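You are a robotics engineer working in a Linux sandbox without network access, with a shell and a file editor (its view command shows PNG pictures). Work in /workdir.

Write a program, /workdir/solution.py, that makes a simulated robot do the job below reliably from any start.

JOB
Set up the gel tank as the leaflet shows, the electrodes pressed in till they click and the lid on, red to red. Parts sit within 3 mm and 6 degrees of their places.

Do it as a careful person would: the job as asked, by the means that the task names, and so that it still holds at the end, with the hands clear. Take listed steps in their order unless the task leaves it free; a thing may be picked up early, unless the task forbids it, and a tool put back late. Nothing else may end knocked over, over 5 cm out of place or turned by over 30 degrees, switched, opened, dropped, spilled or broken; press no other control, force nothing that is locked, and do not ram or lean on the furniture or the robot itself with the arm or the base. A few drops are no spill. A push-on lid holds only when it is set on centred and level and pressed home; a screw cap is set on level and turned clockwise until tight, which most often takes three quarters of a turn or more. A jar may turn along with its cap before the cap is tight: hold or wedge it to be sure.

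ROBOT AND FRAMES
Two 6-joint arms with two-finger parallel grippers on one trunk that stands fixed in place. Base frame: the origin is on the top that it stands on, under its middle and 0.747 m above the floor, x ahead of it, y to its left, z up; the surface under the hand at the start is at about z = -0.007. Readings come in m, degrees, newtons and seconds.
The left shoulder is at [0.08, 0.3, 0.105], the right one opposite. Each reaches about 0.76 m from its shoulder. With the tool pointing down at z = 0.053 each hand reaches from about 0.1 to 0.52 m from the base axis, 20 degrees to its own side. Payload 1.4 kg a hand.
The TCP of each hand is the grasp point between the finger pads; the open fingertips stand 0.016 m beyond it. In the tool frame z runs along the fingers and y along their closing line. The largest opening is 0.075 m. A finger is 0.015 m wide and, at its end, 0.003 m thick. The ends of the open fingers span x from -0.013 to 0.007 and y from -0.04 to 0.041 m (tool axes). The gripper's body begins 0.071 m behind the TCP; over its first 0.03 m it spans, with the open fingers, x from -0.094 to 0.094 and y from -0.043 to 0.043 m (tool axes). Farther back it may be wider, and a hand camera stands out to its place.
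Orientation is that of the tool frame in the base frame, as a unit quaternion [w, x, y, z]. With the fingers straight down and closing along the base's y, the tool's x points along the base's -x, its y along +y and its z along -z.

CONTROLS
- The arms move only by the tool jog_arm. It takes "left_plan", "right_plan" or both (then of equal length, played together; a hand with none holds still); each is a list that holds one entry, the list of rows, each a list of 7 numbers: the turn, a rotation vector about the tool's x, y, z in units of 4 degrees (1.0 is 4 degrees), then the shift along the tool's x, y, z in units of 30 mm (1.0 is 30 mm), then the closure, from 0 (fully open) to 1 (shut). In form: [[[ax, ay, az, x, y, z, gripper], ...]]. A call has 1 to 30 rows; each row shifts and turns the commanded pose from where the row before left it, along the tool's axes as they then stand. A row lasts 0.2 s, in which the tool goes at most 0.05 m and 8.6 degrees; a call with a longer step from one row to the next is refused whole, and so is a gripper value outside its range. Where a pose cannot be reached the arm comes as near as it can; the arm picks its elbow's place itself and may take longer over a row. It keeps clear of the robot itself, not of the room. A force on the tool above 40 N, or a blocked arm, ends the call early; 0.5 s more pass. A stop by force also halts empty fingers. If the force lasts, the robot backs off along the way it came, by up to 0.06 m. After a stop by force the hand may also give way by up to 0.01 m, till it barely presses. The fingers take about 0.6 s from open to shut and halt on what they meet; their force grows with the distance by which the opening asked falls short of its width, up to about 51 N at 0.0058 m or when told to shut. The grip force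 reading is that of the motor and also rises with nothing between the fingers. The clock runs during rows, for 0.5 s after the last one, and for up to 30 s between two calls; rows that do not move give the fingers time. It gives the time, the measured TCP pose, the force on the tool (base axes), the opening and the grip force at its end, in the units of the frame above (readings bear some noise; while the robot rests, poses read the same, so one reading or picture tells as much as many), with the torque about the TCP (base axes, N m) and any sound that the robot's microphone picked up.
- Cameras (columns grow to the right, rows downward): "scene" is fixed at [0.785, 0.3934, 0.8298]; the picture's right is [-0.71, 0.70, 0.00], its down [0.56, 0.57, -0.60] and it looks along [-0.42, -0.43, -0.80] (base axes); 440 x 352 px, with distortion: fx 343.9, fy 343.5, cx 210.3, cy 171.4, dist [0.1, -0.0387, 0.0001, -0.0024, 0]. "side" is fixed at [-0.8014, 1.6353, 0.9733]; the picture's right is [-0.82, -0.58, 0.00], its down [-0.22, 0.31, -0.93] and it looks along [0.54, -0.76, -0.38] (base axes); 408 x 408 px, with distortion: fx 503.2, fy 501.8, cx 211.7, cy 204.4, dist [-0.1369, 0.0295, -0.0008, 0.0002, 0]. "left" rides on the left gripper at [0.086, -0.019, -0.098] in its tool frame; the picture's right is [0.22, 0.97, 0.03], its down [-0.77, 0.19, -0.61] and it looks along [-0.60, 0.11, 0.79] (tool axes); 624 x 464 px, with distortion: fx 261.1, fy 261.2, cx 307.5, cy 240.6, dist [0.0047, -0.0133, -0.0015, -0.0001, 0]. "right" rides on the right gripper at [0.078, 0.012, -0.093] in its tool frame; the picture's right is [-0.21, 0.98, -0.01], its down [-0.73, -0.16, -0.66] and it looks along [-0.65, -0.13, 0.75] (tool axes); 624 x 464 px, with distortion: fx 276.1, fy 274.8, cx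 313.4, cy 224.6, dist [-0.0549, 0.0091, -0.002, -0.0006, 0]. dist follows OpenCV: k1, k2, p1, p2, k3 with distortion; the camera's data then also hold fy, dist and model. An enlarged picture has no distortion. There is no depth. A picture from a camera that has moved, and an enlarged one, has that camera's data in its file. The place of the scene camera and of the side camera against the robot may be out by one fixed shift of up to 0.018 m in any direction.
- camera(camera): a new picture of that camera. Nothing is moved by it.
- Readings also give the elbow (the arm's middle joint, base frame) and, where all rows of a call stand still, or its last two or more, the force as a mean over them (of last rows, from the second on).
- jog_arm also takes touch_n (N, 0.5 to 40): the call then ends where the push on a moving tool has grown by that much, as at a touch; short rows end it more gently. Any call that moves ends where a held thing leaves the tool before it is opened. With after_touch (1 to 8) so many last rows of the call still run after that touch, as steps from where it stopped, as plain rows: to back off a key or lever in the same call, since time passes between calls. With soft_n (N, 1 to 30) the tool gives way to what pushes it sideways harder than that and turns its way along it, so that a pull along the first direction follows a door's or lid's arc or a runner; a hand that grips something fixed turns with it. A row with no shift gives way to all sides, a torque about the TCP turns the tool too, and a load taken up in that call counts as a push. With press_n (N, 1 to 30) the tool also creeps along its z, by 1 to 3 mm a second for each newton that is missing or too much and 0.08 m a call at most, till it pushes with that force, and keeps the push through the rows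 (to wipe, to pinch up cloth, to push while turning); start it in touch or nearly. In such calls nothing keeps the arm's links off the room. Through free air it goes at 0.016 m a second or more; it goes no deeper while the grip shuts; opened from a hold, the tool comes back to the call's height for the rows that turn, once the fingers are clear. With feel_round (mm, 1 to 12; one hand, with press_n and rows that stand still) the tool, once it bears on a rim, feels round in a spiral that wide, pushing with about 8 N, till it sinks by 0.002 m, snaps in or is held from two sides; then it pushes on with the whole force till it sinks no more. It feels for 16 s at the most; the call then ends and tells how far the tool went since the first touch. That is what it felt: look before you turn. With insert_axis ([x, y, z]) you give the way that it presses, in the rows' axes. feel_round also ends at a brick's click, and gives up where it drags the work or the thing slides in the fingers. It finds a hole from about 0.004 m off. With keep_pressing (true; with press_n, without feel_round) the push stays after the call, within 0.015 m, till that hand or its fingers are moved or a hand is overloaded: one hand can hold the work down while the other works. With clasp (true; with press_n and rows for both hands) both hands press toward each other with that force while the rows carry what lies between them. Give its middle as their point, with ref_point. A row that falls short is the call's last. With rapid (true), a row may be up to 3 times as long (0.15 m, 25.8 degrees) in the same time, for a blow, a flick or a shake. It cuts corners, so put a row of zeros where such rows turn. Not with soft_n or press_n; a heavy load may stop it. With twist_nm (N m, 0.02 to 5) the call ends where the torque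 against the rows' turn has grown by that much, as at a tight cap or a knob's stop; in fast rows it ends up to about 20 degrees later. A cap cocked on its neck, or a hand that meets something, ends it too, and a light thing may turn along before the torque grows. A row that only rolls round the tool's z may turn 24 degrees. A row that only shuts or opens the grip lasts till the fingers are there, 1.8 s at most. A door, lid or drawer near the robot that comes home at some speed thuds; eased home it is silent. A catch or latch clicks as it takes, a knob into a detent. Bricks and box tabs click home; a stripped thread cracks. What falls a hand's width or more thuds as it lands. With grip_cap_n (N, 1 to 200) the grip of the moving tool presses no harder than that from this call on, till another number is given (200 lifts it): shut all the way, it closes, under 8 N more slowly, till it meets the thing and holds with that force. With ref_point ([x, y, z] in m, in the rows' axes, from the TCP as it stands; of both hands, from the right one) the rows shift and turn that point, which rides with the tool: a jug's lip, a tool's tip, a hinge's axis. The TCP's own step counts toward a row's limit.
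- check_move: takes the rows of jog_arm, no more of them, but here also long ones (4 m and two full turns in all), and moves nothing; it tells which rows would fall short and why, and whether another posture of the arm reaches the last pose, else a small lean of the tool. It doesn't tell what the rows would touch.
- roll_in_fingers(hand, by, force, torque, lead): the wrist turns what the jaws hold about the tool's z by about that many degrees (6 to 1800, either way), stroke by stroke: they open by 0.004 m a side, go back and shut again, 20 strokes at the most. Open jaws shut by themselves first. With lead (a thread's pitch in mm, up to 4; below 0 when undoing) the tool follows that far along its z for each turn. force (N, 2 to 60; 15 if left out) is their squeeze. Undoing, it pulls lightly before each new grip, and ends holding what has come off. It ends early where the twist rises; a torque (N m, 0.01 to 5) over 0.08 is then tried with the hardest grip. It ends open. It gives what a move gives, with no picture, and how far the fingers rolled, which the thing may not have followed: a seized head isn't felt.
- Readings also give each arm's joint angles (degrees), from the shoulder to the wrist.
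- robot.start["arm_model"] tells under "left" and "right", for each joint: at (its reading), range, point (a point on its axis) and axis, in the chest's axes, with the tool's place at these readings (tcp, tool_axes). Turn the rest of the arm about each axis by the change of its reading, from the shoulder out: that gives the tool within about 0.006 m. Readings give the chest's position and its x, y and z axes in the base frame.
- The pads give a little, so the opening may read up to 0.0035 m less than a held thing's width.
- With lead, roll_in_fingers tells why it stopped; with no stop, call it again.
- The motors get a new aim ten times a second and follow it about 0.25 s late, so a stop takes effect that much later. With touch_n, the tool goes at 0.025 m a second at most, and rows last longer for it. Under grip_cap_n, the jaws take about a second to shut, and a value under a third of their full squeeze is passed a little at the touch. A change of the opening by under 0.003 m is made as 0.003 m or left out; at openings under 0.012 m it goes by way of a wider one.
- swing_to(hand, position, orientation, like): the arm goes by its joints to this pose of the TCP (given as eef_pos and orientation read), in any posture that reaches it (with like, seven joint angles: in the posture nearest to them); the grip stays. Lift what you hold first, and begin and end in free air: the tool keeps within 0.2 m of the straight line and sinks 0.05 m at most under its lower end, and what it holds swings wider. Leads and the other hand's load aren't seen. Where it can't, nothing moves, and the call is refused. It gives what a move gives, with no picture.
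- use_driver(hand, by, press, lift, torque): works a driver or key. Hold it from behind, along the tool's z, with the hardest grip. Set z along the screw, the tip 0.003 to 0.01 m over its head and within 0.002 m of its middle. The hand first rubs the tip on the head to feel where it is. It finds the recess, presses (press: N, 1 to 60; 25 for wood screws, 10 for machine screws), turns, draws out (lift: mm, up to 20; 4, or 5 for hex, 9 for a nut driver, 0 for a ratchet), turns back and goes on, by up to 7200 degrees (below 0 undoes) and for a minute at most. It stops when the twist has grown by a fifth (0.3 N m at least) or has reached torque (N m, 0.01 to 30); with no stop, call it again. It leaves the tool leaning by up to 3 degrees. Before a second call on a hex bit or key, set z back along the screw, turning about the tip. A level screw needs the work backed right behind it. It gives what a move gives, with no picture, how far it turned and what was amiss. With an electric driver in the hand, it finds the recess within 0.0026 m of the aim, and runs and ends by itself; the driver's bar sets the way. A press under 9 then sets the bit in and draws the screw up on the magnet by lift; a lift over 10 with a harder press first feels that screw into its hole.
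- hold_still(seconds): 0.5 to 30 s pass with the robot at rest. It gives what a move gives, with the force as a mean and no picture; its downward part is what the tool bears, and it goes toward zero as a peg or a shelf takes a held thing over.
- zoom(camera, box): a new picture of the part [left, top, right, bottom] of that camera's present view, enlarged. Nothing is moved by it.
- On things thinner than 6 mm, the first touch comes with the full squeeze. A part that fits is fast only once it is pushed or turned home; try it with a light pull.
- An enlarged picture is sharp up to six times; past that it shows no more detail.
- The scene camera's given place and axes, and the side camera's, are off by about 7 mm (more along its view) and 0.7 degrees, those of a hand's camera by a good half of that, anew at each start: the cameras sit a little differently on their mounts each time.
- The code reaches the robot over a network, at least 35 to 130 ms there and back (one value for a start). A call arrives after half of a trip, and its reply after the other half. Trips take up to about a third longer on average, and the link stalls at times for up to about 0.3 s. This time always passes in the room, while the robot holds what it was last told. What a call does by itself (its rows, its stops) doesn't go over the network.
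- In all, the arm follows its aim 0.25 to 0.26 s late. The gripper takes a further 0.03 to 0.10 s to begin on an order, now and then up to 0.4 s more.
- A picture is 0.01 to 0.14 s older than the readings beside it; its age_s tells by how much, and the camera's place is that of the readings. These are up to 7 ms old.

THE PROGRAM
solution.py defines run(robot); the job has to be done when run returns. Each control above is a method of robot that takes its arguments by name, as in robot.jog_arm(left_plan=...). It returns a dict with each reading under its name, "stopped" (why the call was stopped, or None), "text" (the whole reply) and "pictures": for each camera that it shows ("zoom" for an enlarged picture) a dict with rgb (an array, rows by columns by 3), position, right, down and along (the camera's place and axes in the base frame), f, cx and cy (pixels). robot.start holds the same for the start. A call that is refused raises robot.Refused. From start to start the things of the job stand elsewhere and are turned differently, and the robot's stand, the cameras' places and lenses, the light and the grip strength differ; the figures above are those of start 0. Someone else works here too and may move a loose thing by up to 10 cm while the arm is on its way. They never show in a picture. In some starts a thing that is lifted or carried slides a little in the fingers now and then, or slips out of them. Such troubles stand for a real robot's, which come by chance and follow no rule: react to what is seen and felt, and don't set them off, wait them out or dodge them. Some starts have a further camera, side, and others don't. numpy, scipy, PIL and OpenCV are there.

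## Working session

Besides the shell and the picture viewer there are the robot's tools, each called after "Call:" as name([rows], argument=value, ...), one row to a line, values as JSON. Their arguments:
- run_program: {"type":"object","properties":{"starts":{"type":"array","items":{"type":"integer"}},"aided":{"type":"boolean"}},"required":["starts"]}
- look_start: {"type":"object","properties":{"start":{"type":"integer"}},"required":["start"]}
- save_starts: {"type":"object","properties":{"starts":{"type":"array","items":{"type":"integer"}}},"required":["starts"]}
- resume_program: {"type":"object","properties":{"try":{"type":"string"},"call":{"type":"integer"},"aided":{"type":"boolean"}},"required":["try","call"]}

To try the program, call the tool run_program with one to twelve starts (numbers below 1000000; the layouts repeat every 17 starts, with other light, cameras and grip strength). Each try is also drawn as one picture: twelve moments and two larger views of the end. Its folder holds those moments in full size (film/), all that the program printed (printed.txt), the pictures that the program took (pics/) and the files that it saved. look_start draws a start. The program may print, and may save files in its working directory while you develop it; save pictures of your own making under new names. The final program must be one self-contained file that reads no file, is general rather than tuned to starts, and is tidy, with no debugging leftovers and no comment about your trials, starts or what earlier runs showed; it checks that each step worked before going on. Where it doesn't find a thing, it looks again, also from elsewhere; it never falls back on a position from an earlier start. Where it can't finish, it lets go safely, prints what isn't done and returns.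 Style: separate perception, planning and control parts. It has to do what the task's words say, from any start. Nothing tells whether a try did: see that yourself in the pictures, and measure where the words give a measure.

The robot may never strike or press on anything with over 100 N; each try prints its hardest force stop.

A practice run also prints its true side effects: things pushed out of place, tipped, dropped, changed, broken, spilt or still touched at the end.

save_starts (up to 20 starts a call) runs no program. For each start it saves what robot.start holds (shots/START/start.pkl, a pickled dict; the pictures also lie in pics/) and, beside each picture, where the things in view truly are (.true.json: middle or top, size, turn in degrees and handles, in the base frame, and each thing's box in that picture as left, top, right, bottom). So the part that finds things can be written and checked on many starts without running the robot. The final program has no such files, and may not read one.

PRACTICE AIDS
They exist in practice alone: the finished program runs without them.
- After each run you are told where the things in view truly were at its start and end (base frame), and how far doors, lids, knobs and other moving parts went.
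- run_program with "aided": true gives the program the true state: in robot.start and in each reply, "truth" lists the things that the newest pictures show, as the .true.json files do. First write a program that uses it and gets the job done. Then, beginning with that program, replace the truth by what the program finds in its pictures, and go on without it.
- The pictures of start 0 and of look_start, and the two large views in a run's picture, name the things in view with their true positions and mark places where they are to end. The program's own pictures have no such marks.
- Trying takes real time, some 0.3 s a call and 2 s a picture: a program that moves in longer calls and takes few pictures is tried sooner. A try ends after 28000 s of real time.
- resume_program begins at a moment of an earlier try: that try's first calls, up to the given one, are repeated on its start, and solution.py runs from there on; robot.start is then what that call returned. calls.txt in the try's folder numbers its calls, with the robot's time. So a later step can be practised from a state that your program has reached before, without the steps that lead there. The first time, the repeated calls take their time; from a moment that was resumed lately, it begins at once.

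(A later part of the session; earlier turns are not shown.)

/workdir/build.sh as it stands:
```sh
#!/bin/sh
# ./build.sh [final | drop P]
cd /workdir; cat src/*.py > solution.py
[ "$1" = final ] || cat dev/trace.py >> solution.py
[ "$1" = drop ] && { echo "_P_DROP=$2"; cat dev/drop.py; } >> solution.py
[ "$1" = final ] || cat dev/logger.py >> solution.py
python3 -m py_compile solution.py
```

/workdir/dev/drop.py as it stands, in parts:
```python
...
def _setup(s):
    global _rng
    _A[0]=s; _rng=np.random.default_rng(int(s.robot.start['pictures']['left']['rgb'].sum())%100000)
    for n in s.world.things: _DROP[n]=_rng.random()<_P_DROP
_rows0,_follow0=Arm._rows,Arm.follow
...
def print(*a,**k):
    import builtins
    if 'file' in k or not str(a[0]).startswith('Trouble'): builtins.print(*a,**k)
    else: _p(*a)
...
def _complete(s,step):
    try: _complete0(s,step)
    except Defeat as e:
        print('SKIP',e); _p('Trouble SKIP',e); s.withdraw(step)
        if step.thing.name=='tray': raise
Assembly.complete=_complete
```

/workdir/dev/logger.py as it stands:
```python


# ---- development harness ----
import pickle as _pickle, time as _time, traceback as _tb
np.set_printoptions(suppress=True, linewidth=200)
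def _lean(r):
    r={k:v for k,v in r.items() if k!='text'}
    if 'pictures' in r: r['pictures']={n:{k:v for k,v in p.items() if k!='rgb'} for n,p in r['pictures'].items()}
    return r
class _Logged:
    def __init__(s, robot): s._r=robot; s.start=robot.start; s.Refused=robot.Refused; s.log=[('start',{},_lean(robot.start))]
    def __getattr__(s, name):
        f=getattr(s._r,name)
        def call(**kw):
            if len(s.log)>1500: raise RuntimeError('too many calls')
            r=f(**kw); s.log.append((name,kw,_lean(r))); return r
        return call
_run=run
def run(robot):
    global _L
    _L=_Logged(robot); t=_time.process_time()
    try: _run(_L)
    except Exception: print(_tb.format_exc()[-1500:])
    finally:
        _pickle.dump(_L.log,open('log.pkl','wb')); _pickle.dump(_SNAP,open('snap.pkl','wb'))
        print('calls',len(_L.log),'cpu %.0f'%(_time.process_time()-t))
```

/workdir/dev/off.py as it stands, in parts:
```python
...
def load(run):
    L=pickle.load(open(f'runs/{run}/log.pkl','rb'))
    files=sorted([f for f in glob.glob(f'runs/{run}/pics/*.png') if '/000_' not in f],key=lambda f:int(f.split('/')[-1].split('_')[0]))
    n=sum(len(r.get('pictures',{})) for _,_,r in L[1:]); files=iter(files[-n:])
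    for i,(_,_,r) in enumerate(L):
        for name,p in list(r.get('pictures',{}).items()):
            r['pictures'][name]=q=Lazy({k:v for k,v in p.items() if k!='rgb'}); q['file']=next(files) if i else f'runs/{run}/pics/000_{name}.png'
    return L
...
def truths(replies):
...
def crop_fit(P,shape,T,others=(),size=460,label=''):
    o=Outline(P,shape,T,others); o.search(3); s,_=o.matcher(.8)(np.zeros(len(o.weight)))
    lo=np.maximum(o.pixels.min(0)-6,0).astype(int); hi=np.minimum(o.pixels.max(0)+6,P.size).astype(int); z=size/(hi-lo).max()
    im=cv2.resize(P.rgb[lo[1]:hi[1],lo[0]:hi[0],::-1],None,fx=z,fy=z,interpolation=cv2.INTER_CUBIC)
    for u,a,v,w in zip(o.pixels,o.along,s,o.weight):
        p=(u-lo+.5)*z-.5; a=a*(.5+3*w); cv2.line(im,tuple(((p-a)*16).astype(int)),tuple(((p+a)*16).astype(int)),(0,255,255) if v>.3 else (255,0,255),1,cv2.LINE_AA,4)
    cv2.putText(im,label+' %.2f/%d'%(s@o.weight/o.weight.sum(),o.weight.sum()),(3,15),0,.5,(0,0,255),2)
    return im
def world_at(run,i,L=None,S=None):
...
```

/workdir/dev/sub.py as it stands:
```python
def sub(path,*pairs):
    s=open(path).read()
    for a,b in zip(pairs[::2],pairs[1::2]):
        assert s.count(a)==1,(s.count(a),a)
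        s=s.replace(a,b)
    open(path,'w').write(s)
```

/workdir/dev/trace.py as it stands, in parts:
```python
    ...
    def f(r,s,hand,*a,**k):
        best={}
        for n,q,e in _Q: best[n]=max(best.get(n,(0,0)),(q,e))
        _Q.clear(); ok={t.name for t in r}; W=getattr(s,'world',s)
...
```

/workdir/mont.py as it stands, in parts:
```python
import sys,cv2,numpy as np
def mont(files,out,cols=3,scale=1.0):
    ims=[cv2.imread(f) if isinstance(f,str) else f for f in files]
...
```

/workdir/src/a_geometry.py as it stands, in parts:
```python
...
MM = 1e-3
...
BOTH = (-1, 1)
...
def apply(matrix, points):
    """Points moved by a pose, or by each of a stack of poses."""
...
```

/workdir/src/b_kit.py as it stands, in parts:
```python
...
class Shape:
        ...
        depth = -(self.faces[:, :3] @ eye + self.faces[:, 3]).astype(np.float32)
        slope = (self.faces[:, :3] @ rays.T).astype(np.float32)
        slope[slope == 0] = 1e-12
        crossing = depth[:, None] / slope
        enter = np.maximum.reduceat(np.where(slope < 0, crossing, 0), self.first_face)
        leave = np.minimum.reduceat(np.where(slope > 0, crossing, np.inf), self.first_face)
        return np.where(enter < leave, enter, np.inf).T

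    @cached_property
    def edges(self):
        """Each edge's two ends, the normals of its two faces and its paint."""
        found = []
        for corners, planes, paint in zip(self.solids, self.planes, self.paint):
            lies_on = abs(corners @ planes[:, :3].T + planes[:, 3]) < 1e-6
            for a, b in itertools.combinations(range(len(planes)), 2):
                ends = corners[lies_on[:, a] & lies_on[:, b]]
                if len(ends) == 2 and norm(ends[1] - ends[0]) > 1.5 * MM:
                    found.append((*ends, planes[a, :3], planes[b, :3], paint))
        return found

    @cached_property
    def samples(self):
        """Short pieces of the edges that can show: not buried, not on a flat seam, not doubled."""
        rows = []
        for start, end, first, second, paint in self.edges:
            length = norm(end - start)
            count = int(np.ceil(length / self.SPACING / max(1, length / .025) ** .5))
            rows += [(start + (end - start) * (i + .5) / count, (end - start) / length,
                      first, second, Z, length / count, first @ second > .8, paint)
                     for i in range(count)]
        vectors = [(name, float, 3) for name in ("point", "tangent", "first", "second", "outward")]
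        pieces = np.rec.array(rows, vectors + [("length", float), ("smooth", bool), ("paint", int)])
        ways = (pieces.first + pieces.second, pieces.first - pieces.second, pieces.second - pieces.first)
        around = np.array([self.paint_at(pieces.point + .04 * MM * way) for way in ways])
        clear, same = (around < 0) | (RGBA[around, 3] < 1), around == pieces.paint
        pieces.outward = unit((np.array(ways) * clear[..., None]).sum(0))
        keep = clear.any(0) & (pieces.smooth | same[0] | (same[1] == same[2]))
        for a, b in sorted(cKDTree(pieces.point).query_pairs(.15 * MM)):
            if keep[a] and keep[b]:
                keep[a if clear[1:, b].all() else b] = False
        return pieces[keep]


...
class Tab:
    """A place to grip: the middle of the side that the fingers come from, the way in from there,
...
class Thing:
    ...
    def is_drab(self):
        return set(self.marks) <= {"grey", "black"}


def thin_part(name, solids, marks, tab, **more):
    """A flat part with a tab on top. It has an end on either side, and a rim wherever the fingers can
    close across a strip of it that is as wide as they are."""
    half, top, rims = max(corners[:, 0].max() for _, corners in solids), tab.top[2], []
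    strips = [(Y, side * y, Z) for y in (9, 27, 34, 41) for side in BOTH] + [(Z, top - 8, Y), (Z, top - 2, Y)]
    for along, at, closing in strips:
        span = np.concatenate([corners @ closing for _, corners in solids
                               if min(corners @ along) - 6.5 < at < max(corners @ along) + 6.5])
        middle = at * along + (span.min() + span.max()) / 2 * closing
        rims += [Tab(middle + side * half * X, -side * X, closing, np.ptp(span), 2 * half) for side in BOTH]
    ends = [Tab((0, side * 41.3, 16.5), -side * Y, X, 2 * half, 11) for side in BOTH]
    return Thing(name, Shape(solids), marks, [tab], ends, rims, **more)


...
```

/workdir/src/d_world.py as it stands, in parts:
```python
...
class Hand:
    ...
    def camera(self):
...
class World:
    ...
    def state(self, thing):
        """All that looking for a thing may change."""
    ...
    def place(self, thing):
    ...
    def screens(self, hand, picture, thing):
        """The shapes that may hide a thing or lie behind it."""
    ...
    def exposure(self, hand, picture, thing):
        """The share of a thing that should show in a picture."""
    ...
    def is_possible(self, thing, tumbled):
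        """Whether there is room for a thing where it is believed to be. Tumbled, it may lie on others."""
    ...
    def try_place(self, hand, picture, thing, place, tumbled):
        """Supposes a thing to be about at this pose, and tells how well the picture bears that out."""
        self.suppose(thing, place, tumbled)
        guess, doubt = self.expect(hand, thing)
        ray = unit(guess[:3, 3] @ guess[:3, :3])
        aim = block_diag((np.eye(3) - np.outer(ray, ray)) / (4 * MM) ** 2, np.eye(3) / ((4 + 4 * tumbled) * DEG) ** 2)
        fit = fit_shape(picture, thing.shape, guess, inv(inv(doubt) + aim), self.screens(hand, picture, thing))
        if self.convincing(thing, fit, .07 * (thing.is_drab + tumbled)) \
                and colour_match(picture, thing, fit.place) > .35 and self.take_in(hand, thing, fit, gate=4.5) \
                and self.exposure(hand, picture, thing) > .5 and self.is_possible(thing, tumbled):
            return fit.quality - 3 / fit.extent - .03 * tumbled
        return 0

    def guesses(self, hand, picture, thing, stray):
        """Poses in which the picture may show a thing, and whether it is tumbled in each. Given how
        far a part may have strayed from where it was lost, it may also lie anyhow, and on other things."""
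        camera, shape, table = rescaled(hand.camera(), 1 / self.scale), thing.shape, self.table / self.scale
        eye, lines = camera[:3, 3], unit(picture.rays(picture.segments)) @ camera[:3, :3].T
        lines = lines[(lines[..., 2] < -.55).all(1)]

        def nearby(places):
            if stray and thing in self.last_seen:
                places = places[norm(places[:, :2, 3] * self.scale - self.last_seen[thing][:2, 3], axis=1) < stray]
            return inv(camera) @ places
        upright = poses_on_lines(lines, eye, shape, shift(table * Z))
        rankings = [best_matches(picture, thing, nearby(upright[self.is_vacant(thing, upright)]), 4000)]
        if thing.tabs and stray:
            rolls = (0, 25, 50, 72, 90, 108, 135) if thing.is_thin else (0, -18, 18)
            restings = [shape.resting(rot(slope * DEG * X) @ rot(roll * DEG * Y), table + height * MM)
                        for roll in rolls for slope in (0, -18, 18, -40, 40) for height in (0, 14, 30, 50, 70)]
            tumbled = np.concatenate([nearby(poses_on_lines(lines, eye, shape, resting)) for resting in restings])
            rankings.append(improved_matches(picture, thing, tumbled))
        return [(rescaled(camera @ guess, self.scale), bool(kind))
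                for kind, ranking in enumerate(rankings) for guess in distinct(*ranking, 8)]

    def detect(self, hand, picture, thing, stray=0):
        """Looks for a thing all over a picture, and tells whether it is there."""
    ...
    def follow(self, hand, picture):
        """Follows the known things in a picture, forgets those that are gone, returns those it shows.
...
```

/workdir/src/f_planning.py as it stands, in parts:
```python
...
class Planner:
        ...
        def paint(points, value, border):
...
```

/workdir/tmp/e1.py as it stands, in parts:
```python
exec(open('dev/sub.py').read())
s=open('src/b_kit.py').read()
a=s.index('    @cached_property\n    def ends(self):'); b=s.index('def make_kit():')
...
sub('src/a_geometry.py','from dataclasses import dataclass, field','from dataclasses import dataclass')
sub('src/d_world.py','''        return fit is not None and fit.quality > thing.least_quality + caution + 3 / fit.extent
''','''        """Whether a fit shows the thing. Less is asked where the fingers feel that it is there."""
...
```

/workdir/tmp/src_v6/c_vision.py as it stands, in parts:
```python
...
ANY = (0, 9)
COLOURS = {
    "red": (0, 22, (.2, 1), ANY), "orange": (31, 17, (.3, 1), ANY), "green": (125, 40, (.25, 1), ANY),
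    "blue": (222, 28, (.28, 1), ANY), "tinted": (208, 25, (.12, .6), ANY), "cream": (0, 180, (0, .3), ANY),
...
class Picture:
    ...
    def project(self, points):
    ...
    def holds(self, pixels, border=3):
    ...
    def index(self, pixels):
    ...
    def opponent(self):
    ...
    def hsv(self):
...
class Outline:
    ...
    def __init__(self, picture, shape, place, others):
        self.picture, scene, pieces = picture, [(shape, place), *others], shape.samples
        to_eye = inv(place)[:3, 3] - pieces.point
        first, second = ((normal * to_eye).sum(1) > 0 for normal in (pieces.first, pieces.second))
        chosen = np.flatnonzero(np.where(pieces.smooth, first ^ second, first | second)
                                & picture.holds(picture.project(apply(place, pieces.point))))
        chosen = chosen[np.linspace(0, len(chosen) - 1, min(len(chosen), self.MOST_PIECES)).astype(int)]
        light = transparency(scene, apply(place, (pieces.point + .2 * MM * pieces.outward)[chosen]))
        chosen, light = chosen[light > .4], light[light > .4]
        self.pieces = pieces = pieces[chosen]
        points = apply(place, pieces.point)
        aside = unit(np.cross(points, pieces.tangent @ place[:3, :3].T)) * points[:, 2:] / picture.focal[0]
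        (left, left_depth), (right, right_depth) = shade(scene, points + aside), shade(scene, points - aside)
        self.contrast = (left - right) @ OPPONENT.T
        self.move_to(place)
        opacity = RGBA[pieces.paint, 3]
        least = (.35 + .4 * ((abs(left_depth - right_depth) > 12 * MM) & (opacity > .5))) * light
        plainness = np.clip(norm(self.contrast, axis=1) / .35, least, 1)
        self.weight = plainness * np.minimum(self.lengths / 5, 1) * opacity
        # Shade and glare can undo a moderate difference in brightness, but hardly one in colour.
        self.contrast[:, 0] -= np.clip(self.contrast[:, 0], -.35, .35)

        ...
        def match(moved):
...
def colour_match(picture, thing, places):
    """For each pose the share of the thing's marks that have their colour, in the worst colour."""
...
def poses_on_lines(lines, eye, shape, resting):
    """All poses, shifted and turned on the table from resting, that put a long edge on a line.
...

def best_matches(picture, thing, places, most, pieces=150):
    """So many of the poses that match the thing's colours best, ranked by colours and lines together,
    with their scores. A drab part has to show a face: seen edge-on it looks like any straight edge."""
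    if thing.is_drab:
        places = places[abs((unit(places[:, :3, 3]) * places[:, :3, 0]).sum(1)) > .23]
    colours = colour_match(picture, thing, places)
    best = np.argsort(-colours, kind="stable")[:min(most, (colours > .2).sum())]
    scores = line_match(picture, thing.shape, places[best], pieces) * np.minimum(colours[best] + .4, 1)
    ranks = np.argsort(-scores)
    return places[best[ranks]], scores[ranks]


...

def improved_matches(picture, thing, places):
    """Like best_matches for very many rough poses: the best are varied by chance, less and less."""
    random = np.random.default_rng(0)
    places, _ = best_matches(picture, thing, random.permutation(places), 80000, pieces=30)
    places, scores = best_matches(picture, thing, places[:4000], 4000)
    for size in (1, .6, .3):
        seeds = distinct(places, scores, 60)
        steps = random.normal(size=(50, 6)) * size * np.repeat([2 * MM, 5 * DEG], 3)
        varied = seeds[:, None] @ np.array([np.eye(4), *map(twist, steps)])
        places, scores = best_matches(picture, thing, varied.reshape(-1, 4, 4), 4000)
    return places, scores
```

View /workdir/tmp/m.png

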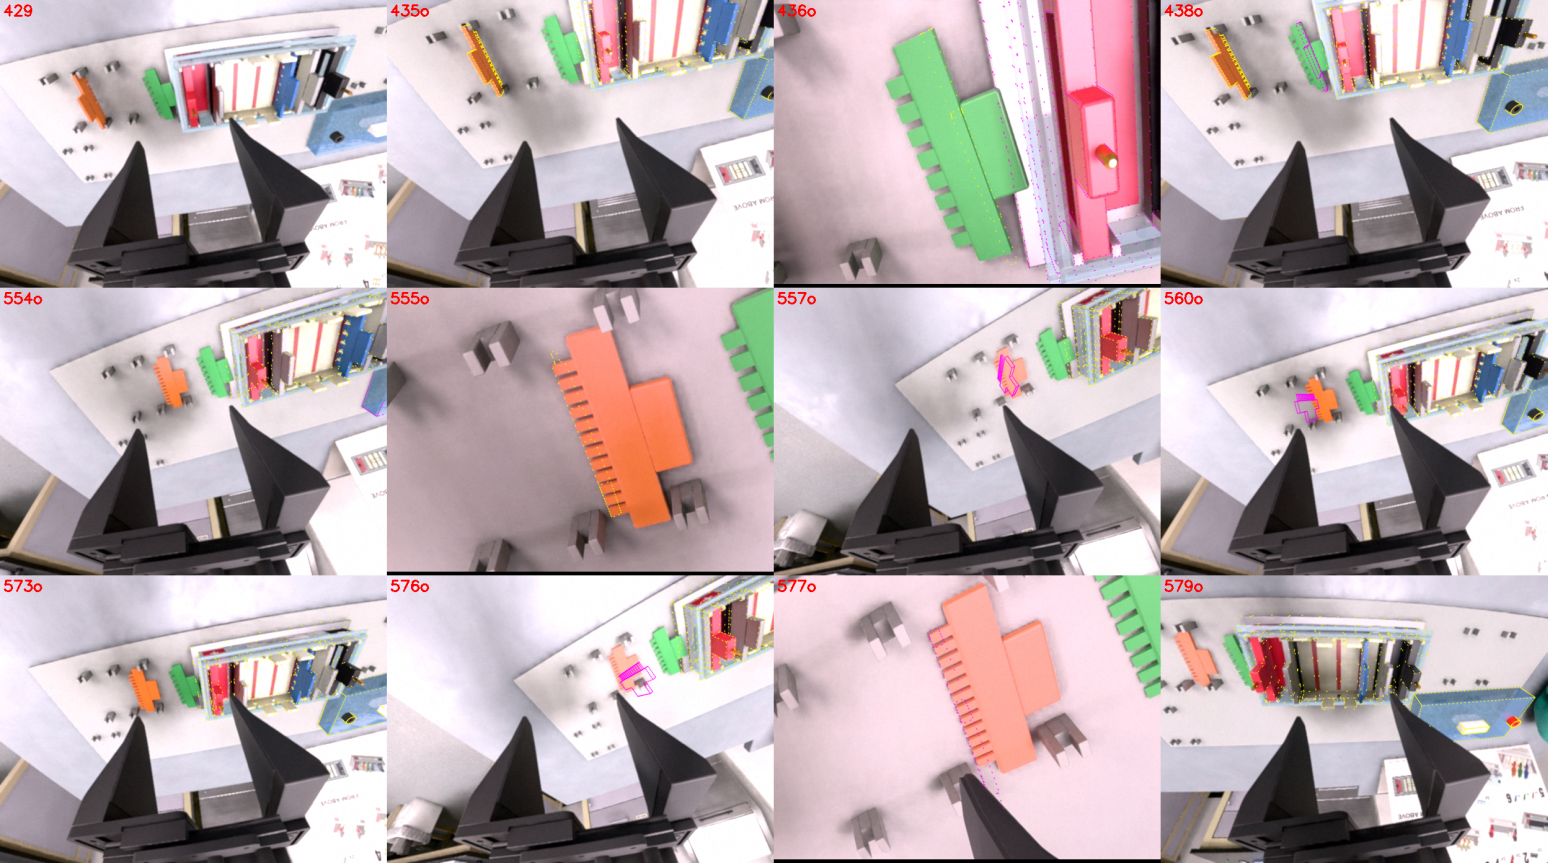

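```bash
cd /workdir && export OMP_NUM_THREADS=1; ls dev; cat > dev/mk_cases.py <<'E'
# collects pictures of dropped parts with their true centres -> tmp/cases.pkl
exec(open('dev/off.py').read())
import re
cases=[]
for d in sorted(glob.glob('runs/02[1-9]_*')+glob.glob('runs/0[3-9]*_*')):
    run=d[5:]
    if not os.path.exists(d+'/snap.pkl') or not os.path.exists(d+'/log.pkl'): continue
    tr=open(d+'/trace.txt').read().splitlines()
    if not any(' DROP ' in l for l in tr): continue
    L=load(run); S=pickle.load(open(d+'/snap.pkl','rb'))
    for k,l in enumerate(tr):
        m=re.match(r'(\d+) DROP ([a-z ]+) \d',l)
        if not m: continue
        a,name=int(m[1]),m[2]; b=next((int(x.split()[0]) for x in tr[k:] if re.match(r'\d+ (TAKE|SHOVE|Trouble SKIP)',x)),len(L)); n=0
        for i in range(a,min(b+1,len(L))):
            if ('w',i) not in S or n>=6: continue
            ts=truths([L[i][2]]).get('gate' if 'gate' in name else name); last=S[('w',i)].get('last',{}).get(name)
            if not ts or last is None: continue
            W,h,P=world_at(run,i,L,S)
            if 'gate' in name:
                o=[t for t in W.things.values() if 'gate' in t.name and t.name!=name][0]
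                oc=apply(W.place(W.tank),np.array([-57.6,0,48])*MM*W.scale) if o.seated else apply(W.place(o),22*MM*Z)
                ts=[t for t in ts if norm(t['centre']-oc)>.012]
                if not ts: continue
            t=ts[0]; px=P.project(apply(inv(h.camera()),np.array(t['centre'])))
            if not P.holds(px,35): continue
            n+=1; cases.append((run,i,name,t['centre'],t['size'],t['yaw']))
        if n: print(run,a,name,n,cases[-1][3:])
pickle.dump(cases,open('tmp/cases.pkl','wb')); print(len(cases))
E
python3 dev/mk_cases.py
```

```text
base.py
camerr.py
dimfit.py
dims.json
drop.py
fingfit.py
fric.py
gates_data.py
gates_feat.py
geo.py
layouts.py
logger.py
off.py
ov1.py
regr.py
replay.py
shapes.py
show.py
show2.py
slip.py
sub.py
t_col.py
t_plan.py
t_stats.py
t_survey.py
trace.py
truth.py
view.py
021_start41 68 red electrode 3 ([0.27, 0.059, 0.037], [0.01, 0.08, 0.07], 91.0)
021_start41 172 tray 2 ([0.282, -0.125, 0.059], [0.097, 0.08, 0.043], 89.0)
021_start41 272 second gate 3 ([0.414, -0.374, 0.024], [0.006, 0.08, 0.045], 112.0)
021_start41 332 blue comb 6 ([0.265, -0.374, 0.004], [0.004, 0.079, 0.039], 110.0)
021_start42 91 black electrode 3 ([0.271, 0.071, 0.005], [0.01, 0.08, 0.069], 7.0)
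021_start42 287 second gate 2 ([0.461, -0.434, 0.022], [0.006, 0.079, 0.044], 95.0)
021_start43 61 red electrode 2 ([0.248, -0.025, 0.01], [0.009, 0.078, 0.068], 95.0)
021_start43 195 black electrode 2 ([0.227, 0.008, 0.014], [0.009, 0.078, 0.068], -175.0)
021_start43 312 tray 2 ([0.498, -0.213, 0.018], [0.094, 0.078, 0.041], -59.0)
021_start43 375 first gate 2 ([0.388, -0.226, 0.003], [0.006, 0.078, 0.043], -173.0)
021_start43 462 second gate 2 ([0.369, -0.34, 0.003], [0.006, 0.078, 0.043], 6.0)
021_start43 563 blue comb 3 ([0.325, -0.387, 0.014], [0.004, 0.077, 0.038], -84.0)
023_start41 54 red electrode 3 ([0.278, 0.014, 0.009], [0.01, 0.08, 0.07], 85.0)
023_start41 264 tray 6 ([0.358, -0.133, 0.045], [0.097, 0.08, 0.043], 92.0)
025_start41 67 red electrode 3 ([0.269, 0.059, 0.037], [0.01, 0.08, 0.07], 92.0)
025_start41 156 tray 2 ([0.279, -0.125, 0.058], [0.097, 0.08, 0.043], 90.0)
025_start41 258 second gate 3 ([0.42, -0.373, 0.024], [0.006, 0.08, 0.045], 110.0)
025_start41 320 blue comb 6 ([0.409, -0.289, 0.004], [0.004, 0.079, 0.039], 175.0)
025_start41 425 green comb 6 ([0.29, -0.252, 0.008], [0.004, 0.079, 0.039], 100.0)
025_start41 550 orange comb 6 ([0.288, -0.317, 0.004], [0.004, 0.079, 0.039], 4.0)
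025_start42 96 black electrode 2 ([0.27, 0.152, 0.01], [0.01, 0.08, 0.069], 131.0)
025_start42 313 second gate 3 ([0.424, -0.376, 0.003], [0.006, 0.079, 0.044], 3.0)
025_start42 429 blue comb 6 ([0.277, -0.134, 0.049], [0.004, 0.079, 0.038], -97.0)
025_start42 559 green comb 6 ([0.418, -0.367, 0.002], [0.004, 0.079, 0.038], -172.0)
84
```

```bash
cd /workdir && export OMP_NUM_THREADS=1; cat > dev/t_fallen.py <<'E'
exec(open('dev/off.py').read())
from multiprocessing import Pool
cases=[c for c in pickle.load(open('tmp/cases.pkl','rb')) if len(sys.argv)<2 or sys.argv[1] in c[2]]
@lru_cache(1)
def data(run): return load(run),pickle.load(open(f'runs/{run}/snap.pkl','rb'))
def one(c):
    run,i,name,centre,_,_=c; W,h,P=world_at(run,i,*data(run)); th=W.things[name]; th.sightings=0; th.holder=None; t=time.process_time()
    W.follow(h,P); G=W.guesses(h,P,th,.17); W.guesses=lambda *a:G
    err=lambda T:norm(apply(T,(th.shape.high*Z)/2*W.scale)-centre)*1e3
    ok=W.detect(h,P,th,.17)
    return (err(W.place(th)) if ok else np.nan),min([err(g) for g,_ in G]+[99]),time.process_time()-t,W.place(th)[2,2]
with Pool(2) as p: R=p.map(one,cases,3)
rows={}
for c,r in zip(cases,R): rows.setdefault((c[0],c[2],tuple(c[3])),[]).append('%3.0f/%-2.0f(%4.1f)'%(r[0],r[1],r[3]) if r[0]==r[0] else '  -/%-2.0f      '%r[1])
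for k,v in rows.items(): print(k[0],k[1][:9].ljust(9),k[2][2],*v)
e=np.array(R); print('good',(e[:,0]<8).sum(),'near',((e[:,0]>=8)&(e[:,0]<20)).sum(),'wrong',(e[:,0]>=20).sum(),'none',np.isnan(e[:,0]).sum(),'time',e[:,2].mean().round(1))
E
time python3 dev/t_fallen.py
```

```text
021_start41 red elect 0.037   2/3 ( 1.0)   2/2 ( 1.0)   2/4 ( 1.0)
021_start41 tray      0.059   1/1 ( 0.9)   2/4 ( 0.9)
021_start41 second ga 0.024   2/3 ( 1.0)   -/5          -/2       
021_start41 blue comb 0.004   -/17         -/17         -/16         -/17         -/21         2/2 (-0.0)
021_start42 black ele 0.005   -/2          7/3 (-0.0)   3/1 (-0.0)
021_start42 second ga 0.022   3/4 ( 1.0)   -/8       
021_start43 red elect 0.01   4/3 ( 0.1)   4/4 ( 0.0)
021_start43 black ele 0.014   4/3 ( 0.1)   3/3 ( 0.1)
021_start43 tray      0.018   0/2 ( 1.0)   1/3 ( 1.0)
021_start43 first gat 0.003   2/2 (-0.0)   8/2 ( 0.1)
021_start43 second ga 0.003   5/2 ( 0.0)   6/3 ( 0.0)
021_start43 blue comb 0.014   -/13         4/4 ( 0.7)   -/14      
023_start41 red elect 0.009  11/11( 0.0)   9/3 ( 0.0)   7/3 ( 0.1)
023_start41 tray      0.045   -/94         -/92         -/93         -/95         -/99         -/91      
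025_start41 red elect 0.037   1/3 ( 1.0)   1/2 ( 1.0)   2/3 ( 1.0)
025_start41 tray      0.058   2/1 ( 0.9)   2/2 ( 0.9)
025_start41 second ga 0.024   3/3 ( 1.0)   -/17         -/5       
025_start41 blue comb 0.004   -/27         -/20         -/16        24/21( 0.4)   -/16         1/2 ( 0.0)
025_start41 green com 0.008   -/13         -/12         -/12        11/9 ( 1.0)   -/12         -/12      
025_start41 orange co 0.004  32/27( 0.7)  36/25( 0.5)  41/30( 0.7)   -/16         -/17         -/30      
025_start42 black ele 0.01   6/2 (-0.2)   2/1 (-0.1)
025_start42 second ga 0.003   4/4 ( 0.1)   3/2 ( 0.0)   2/1 ( 0.0)
025_start42 blue comb 0.049  20/17( 0.8)   -/99        12/19( 0.8)   -/99        10/10( 0.9)   -/57      
025_start42 green com 0.002   -/17         -/18        41/24( 0.5)   -/15         -/15         -/13      
good 33 near 6 wrong 6 none 39 time 3.4
real	2m37.732s
user	4m28.803s
sys	0m31.404s
```

```bash
cd /workdir && export OMP_NUM_THREADS=1; cat > tmp/e2.py <<'E'
exec(open('dev/sub.py').read())
sub('src/b_kit.py','''    @cached_property
    def edges(self):
''','''    @cached_property
    def fringe(self):
        """For a flat shape, points in its plane just inside its rim, and as many just outside it."""
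        y, z = np.meshgrid(*(np.arange(self.low[k] - 5 * MM, self.high[k] + 5 * MM, MM) for k in (1, 2)))
        points = np.random.default_rng(0).permutation(np.c_[0 * y.ravel(), y.ravel(), z.ravel()])
        gaps = self.gaps(points).min(1)
        outside = points[abs(gaps - 4 * MM) < .6 * MM][:40]
        inside = points[cKDTree(points[gaps > 0]).query(points)[0] > 2.9 * MM]
        return inside[cKDTree(inside).query(outside)[1]], outside

    @cached_property
    def edges(self):
''')
sub('src/c_vision.py','''def best_matches(picture, thing, places, most, pieces=150):
''','''def face_match(picture, shape, places, count):
    """For each pose how well a flat shape stands out all round, in one colour, from what lies beside it."""
    inside, outside = (picture.opponent[picture.index(picture.project(apply(places, points[:count])))]
                       for points in shape.fringe)
    colour = np.median(inside, axis=1, keepdims=True)
    within, without = norm(inside - colour, axis=-1), norm(outside - colour, axis=-1)
    return np.clip((without - within) / (without + within + 10), 0, 1).mean(1)


def best_matches(picture, thing, places, most, pieces=150, fallen=False):
''','''    ranks = np.argsort(-scores)
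''','''    if fallen and thing.is_thin:
        scores = (scores + 2 * face_match(picture, thing.shape, places[best], pieces // 2) * colours[best] ** .5) / 2
    ranks = np.argsort(-scores)
''','80000, pieces=30)','80000, pieces=30, fallen=True)','places[:4000], 4000)','places[:4000], 4000, fallen=True)','varied.reshape(-1, 4, 4), 4000)','varied.reshape(-1, 4, 4), 4000, fallen=True)')
E
python3 tmp/e2.py; time python3 dev/t_fallen.py
```

```text
021_start41 red elect 0.037   2/3 ( 1.0)   2/2 ( 1.0)   2/4 ( 1.0)
021_start41 tray      0.059   1/1 ( 0.9)   2/4 ( 0.9)
021_start41 second ga 0.024   2/3 ( 1.0)   -/45         -/3       
021_start41 blue comb 0.004   1/1 (-0.0)   2/2 (-0.0)   1/1 (-0.0)   2/1 ( 0.2)   1/1 (-0.0)   3/1 (-0.0)
021_start42 black ele 0.005   -/4          6/2 (-0.0)   3/2 (-0.0)
021_start42 second ga 0.022   3/5 ( 1.0)   -/17      
021_start43 red elect 0.01   4/3 ( 0.1)   4/3 ( 0.0)
021_start43 black ele 0.014   4/2 ( 0.1)   3/3 ( 0.1)
021_start43 tray      0.018   0/2 ( 1.0)   1/3 ( 1.0)
021_start43 first gat 0.003 173/57( 1.0)   7/3 ( 0.1)
021_start43 second ga 0.003   3/44(-0.0)  13/3 ( 0.2)
021_start43 blue comb 0.014   4/2 ( 0.7)   4/3 ( 0.7)   -/16      
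023_start41 red elect 0.009   9/4 ( 0.1)   9/6 ( 0.0)   7/4 ( 0.1)
023_start41 tray      0.045   -/94         -/92         -/93         -/95         -/99         -/91      
025_start41 red elect 0.037   1/3 ( 1.0)   1/3 ( 1.0)   2/3 ( 1.0)
025_start41 tray      0.058   2/1 ( 0.9)   2/2 ( 0.9)
025_start41 second ga 0.024   3/3 ( 1.0)   -/41         -/5       
025_start41 blue comb 0.004   -/24         2/3 (-0.0)   5/1 (-0.0)   3/2 (-0.0)   4/1 ( 0.0)   1/1 ( 0.0)
025_start41 green com 0.008   4/3 ( 0.3)   3/1 ( 0.2)   -/1          3/2 ( 0.3)   2/3 ( 0.3)   3/1 ( 0.2)
025_start41 orange co 0.004   -/1          -/2          -/2          -/3          2/2 (-0.1)   -/7       
025_start42 black ele 0.01   6/1 (-0.2)   2/1 (-0.1)
025_start42 second ga 0.003   4/3 ( 0.1)   3/3 ( 0.0)   3/2 ( 0.0)
025_start42 blue comb 0.049   8/12( 1.0)   -/17        11/2 ( 0.9)   -/2         17/8 ( 0.9)   -/26      
025_start42 green com 0.002   4/2 ( 0.0)   4/2 ( 0.0)   5/2 ( 0.0)   2/3 (-0.0)   2/2 ( 0.0)   2/1 ( 0.0)
good 54 near 6 wrong 1 none 23 time 3.7
real	2m51.183s
user	4m54.095s
sys	0m35.296s
```

```bash
cd /workdir && export OMP_NUM_THREADS=1; sed -i 's/    if fallen and thing.is_thin:/    if fallen and thing.is_thin and not thing.is_drab:/' src/c_vision.py; cat > tmp/q6.py <<'E'
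exec(open('dev/off.py').read())
cases=[c for c in pickle.load(open('tmp/cases.pkl','rb')) if any(c[0].endswith(a.split(':')[0]) and a.split(':')[1] in c[2] for a in sys.argv[1:])]
ims=[]
for run,i,name,centre,_,_ in cases:
    W,h,P=world_at(run,i); th=W.things[name]; th.sightings=0; th.holder=None
    W.follow(h,P); G=W.guesses(h,P,th,.17); st=W.state(th)
    err=lambda T:norm(apply(T,(th.shape.high*Z)/2*W.scale)-centre)*1e3
    g,tum=min(G,key=lambda g:err(g[0])); F=[]; f0=fit_shape
    def fit_shape(*a): F.append(f0(*a)); return F[-1]
    s=W.try_place(h,P,th,g,tum); fit_shape=f0; f=F[0]
    if f is None: continue
    print(run,i,name,'err %.0f score %.2f q %.2f/%d col %.2f exp %.2f'%(err(g),s,f.quality,f.extent,colour_match(P,th,f.place),W.exposure(h,P,th)),W.is_possible(th,tum),'face %.2f'%face_match(P,th.shape,f.place[None],40)[0],np.median(P.hsv[P.index(P.project(apply(f.place,list(th.marks.values())[0]*MM)))],0).round(2))
    ims.append(crop_fit(P,th.shape,f.place,W.screens(h,P,th),size=300))
mont(ims,'tmp/m.png',6,1)
E
python3 tmp/q6.py 025_start41:orange 025_start42:blue
```

```text
025_start41 554 orange comb err 1 score 0.00 q 0.34/133 col 1.00 exp 1.00 True face 0.65 [22.31  0.63  1.17]
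025_start41 557 orange comb err 2 score 0.00 q 0.28/132 col 1.00 exp 1.00 True face 0.76 [17.62  0.38  1.21]
025_start41 560 orange comb err 2 score 0.00 q 0.31/111 col 1.00 exp 1.00 True face 0.80 [24.86  0.75  1.13]
025_start41 563 orange comb err 3 score 0.00 q 0.23/169 col 0.50 exp 1.00 True face 0.65 [16.16  0.3   1.19]
025_start41 565 orange comb err 2 score 0.35 q 0.40/162 col 1.00 exp 1.00 True face 0.68 [19.69  0.47  1.14]
025_start41 569 orange comb err 7 score 0.00 q 0.31/168 col 0.20 exp 1.00 True face 0.67 [12.29  0.33  1.27]
025_start42 433 blue comb err 12 score 0.44 q 0.53/47 col 1.00 exp 0.72 True face 0.18 [218.6    0.75   0.83]
025_start42 436 blue comb err 17 score 0.00 q 0.24/58 col 1.00 exp 0.84 True face 0.20 [220.88   0.59   0.82]
025_start42 438 blue comb err 2 score 0.35 q 0.42/73 col 1.00 exp 0.96 True face 0.25 [219.48   0.63   0.79]
025_start42 441 blue comb err 2 score 0.00 q 0.29/69 col 1.00 exp 0.91 True face 0.22 [223.43   0.52   0.97]
025_start42 443 blue comb err 8 score 0.31 q 0.40/50 col 1.00 exp 0.78 True face 0.27 [220.98   0.65   1.15]
025_start42 448 blue comb err 26 score 0.00 q 0.26/73 col 1.00 exp 1.00 True face 0.40 [219.5    0.61   0.79]
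```

View /workdir/tmp/m.png

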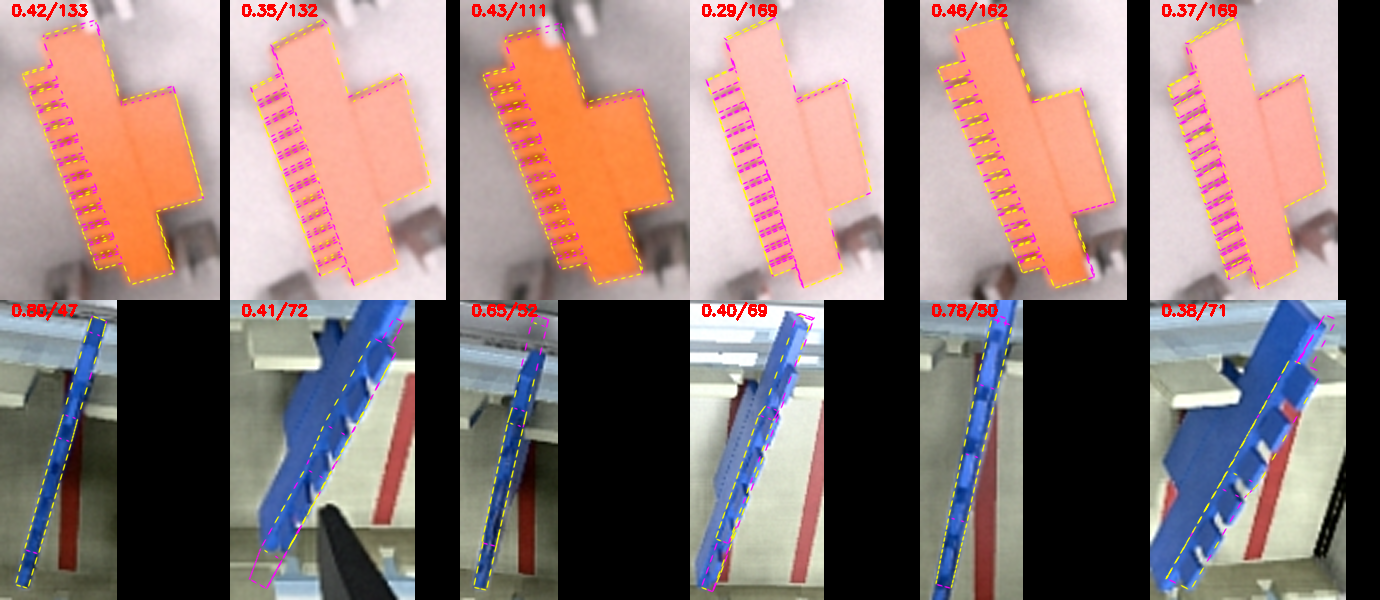

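```bash
cd /workdir && export OMP_NUM_THREADS=1; cat > tmp/e3.py <<'E'
exec(open('dev/sub.py').read())
sub('src/b_kit.py','''        """Each edge's two ends, the normals of its two faces and its paint."""''','''        """Each edge's two ends, the normals of its two faces, its paint, and whether its solid is tiny."""''',
'planes[b, :3], paint))','planes[b, :3], paint, np.ptp(corners, axis=0).max() < 10 * MM))',
'for start, end, first, second, paint in self.edges','for start, end, first, second, paint, tiny in self.edges',
'first @ second > .8, paint)','first @ second > .8, paint, tiny)',
'("paint", int)])','("paint", int), ("tiny", bool)])',
'''        return set(self.marks) <= {"grey", "black"}
''','''        return set(self.marks) <= {"grey", "black"}

    @property
    def has_bright_face(self):
        return self.is_thin and not self.is_drab
''',
'''    ends = [Tab((0, side * 41.3, 16.5), -side * Y, X, 2 * half, 11) for side in BOTH]
''','''    ends = [Tab((0, side * 41.3, 16.5), -side * Y, X, 2 * half, 11) for side in BOTH]
    ends += [Tab((0, side * 26, 1), Z, X, 2 * half, 18) for side in BOTH]
''','''It has an end on either side, and a rim wherever the fingers can
    close across a strip of it that is as wide as they are."""''','''It has ends at its sides and below, and a rim wherever the fingers
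    can close across a strip of it that is as wide as they are."""''')
sub('src/c_vision.py','np.minimum(self.lengths / 5, 1) * opacity','np.minimum(self.lengths / 5, 1) * opacity * np.where(pieces.tiny, .35, 1)',
'"orange": (31, 17, (.3, 1), ANY)','"orange": (30, 18, (.25, 1), ANY)',
'if fallen and thing.is_thin and not thing.is_drab:','if fallen and thing.has_bright_face:')
sub('src/d_world.py','(0, 25, 50, 72, 90, 108, 135) if','(0, 25, 50, 72, 90, 108, 130, 155, 180) if',
'''            return fit.quality - 3 / fit.extent - .03 * tumbled
''','''            score = fit.quality - 3 / fit.extent - .03 * tumbled
            if thing.has_bright_face and thing in self.last_seen:
                return score * (face_match(picture, thing.shape, fit.place[None], 40)[0] - .3 * tumbled)
            return score
''')
E
python3 tmp/e3.py; time python3 dev/t_fallen.py
```

```text
Still running in the background as job /tmp/bash_jobs.1000/764c0a060fea (pid 8675).
```

```bash
cd /workdir; cat /tmp/bash_jobs.1000/764c0a060fea/std*; ps aux --sort=-rss | head -5; free -m; cat /sys/fs/cgroup/memory.max 2>/dev/null; dmesg 2>/dev/null | tail -3
```

```text
USER       PID %CPU %MEM    VSZ   RSS TTY      STAT START   TIME COMMAND
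               total        used        free      shared  buff/cache   available
Mem:            3984         909        3144          13         107        3074
Swap:              0           0           0
```

```bash
cd /workdir; kill -- -$(cat /tmp/bash_jobs.1000/764c0a060fea/pid); export OMP_NUM_THREADS=1; cat > tmp/q7.py <<'E'
exec(open('dev/off.py').read())
import resource
C=pickle.load(open('tmp/cases.pkl','rb')); f0=improved_matches
def improved_matches(p,t,pl): print(len(pl),end=' '); return f0(p,t,pl)
for run,i,name,centre,_,_ in (C[8],C[35],C[72],C[27]):
    for stray in (.17,1):
        W,h,P=world_at(run,i); th=W.things[name]; th.sightings=0; th.holder=None; t=time.process_time()
        W.guesses(h,P,th,stray); print(name,stray,len(P.segments),resource.getrusage(0).ru_maxrss//1000,'MB',round(time.process_time()-t,1))
E
timeout 500 python3 tmp/q7.py
```

```text
729370 blue comb 0.17 667 1114 MB 2.6
1005894 blue comb 1 667 1488 MB 3.4
908056 tray 0.17 951 1735 MB 5.0
1273264 tray 1 951 2334 MB 6.2
1547618 blue comb 0.17 943 2334 MB 4.6
1845012 blue comb 1 943 2553 MB 5.2
1332940 second gate 0.17 549 2553 MB 3.1
1544316 second gate 1 549 2553 MB 3.1
```

```bash
cd /workdir; export OMP_NUM_THREADS=1; cat > tmp/e4.py <<'E'
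exec(open('dev/sub.py').read())
sub('src/c_vision.py','''def improved_matches(picture, thing, places):
    """Like best_matches for very many rough poses: the best are varied by chance, less and less."""
    random = np.random.default_rng(0)
    places, _ = best_matches(picture, thing, random.permutation(places), 80000, pieces=30, fallen=True)
    places, scores = best_matches(picture, thing, places[:4000], 4000, fallen=True)
''','''def fallen_matches(picture, thing, batches):
    """Like best_matches for many batches of rough poses: the best are varied by chance, less and less."""
    random, ranked = np.random.default_rng(0), partial(best_matches, picture, thing, fallen=True)
    rough = [ranked(random.permutation(places), 2500, pieces=30) for places in batches]
    places, scores = map(np.concatenate, zip(*rough))
    places, scores = ranked(places[np.argsort(-scores)[:4000]], 4000)
''','best_matches(picture, thing, varied.reshape(-1, 4, 4), 4000, fallen=True)','ranked(varied.reshape(-1, 4, 4), 4000)')
sub('src/d_world.py','''            tumbled = np.concatenate([nearby(poses_on_lines(lines, eye, shape, resting)) for resting in restings])
            rankings.append(improved_matches(picture, thing, tumbled))
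''','''            batches = (nearby(poses_on_lines(lines, eye, shape, resting)) for resting in restings)
            rankings.append(fallen_matches(picture, thing, batches))
''')
E
python3 tmp/e4.py; sed -i '/improved_matches(p,t,pl)/d; s/; f0=improved_matches//' tmp/q7.py; timeout 200 python3 tmp/q7.py; time timeout 370 python3 dev/t_fallen.py
```

```text
blue comb 0.17 667 240 MB 2.4
blue comb 1 667 250 MB 2.8
tray 0.17 951 271 MB 4.2
tray 1 951 272 MB 5.2
blue comb 0.17 943 273 MB 3.9
blue comb 1 943 278 MB 4.6
second gate 0.17 549 361 MB 5.0
second gate 1 549 365 MB 5.2
021_start41 red elect 0.037   2/3 ( 1.0)   2/2 ( 1.0)   2/4 ( 1.0)
021_start41 tray      0.059   1/1 ( 0.9)   2/3 ( 0.9)
021_start41 second ga 0.024   2/3 ( 1.0)   -/3        180/3 ( 0.8)
021_start41 blue comb 0.004   0/1 (-0.0)   1/2 ( 0.1)   2/1 (-0.0)   1/1 ( 0.1)   2/2 (-0.0)   4/2 ( 0.0)
021_start42 black ele 0.005   -/2          7/3 (-0.0)   3/1 (-0.0)
021_start42 second ga 0.022   3/5 ( 1.0)   -/11      
021_start43 red elect 0.01   5/2 ( 0.1)   4/3 ( 0.0)
021_start43 black ele 0.014   4/3 ( 0.1)   3/2 ( 0.1)
021_start43 tray      0.018   0/1 ( 1.0)   1/2 ( 1.0)
021_start43 first gat 0.003   2/1 (-0.0)   8/1 ( 0.1)
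021_start43 second ga 0.003   4/1 (-0.0)   8/2 ( 0.1)
021_start43 blue comb 0.014   5/4 ( 0.7)   4/2 ( 0.7)   -/16      
023_start41 red elect 0.009  10/5 ( 0.1)   9/6 ( 0.0)   7/5 ( 0.1)
023_start41 tray      0.045   -/93         -/96         -/94         -/95         -/99         -/91      
025_start41 red elect 0.037   1/3 ( 1.0)   1/3 ( 1.0)   2/3 ( 1.0)
025_start41 tray      0.058   2/2 ( 0.9)   2/2 ( 0.9)
025_start41 second ga 0.024   3/3 ( 1.0)   -/7          -/1       
025_start41 blue comb 0.004   -/33         3/3 (-0.0)   5/3 ( 0.0)   2/1 (-0.0)   3/1 ( 0.0)   1/2 (-0.0)
025_start41 green com 0.008   4/1 ( 0.3)   3/1 ( 0.2)   5/2 ( 0.3)   3/1 ( 0.3)   2/1 ( 0.3)   3/2 ( 0.2)
025_start41 orange co 0.004   2/1 (-0.0)   -/1          1/1 (-0.0)   -/1          1/1 (-0.1)   2/2 (-0.0)
025_start42 black ele 0.01   6/1 (-0.2)   1/1 (-0.1)
025_start42 second ga 0.003   4/4 ( 0.0)   3/3 ( 0.0)   3/2 ( 0.0)
025_start42 blue comb 0.049   1/3 (-1.0)   -/15         -/5          -/2          -/16         -/33      
025_start42 green com 0.002   2/4 (-0.0)   3/3 ( 0.0)   5/1 ( 0.0)   2/3 (-0.0)   1/1 (-0.0)   2/2 (-0.0)
good 60 near 3 wrong 1 none 20 time 4.4
real	3m18.258s
user	6m26.328s
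sys	0m4.378s
```

```bash
cd /workdir && sed -i "s/_DROP\[n\]=_rng.random()<_P_DROP/_DROP[n]=_rng.random()<_P_DROP*(.4 if 'elec' in n or 'gate' in n else 1)/; s/if step.thing.name=='tray': raise/if step.thing.name=='tray' or 'seen' in str(e): raise/" dev/drop.py && ./build.sh drop .75
```

```text
(no output)
```

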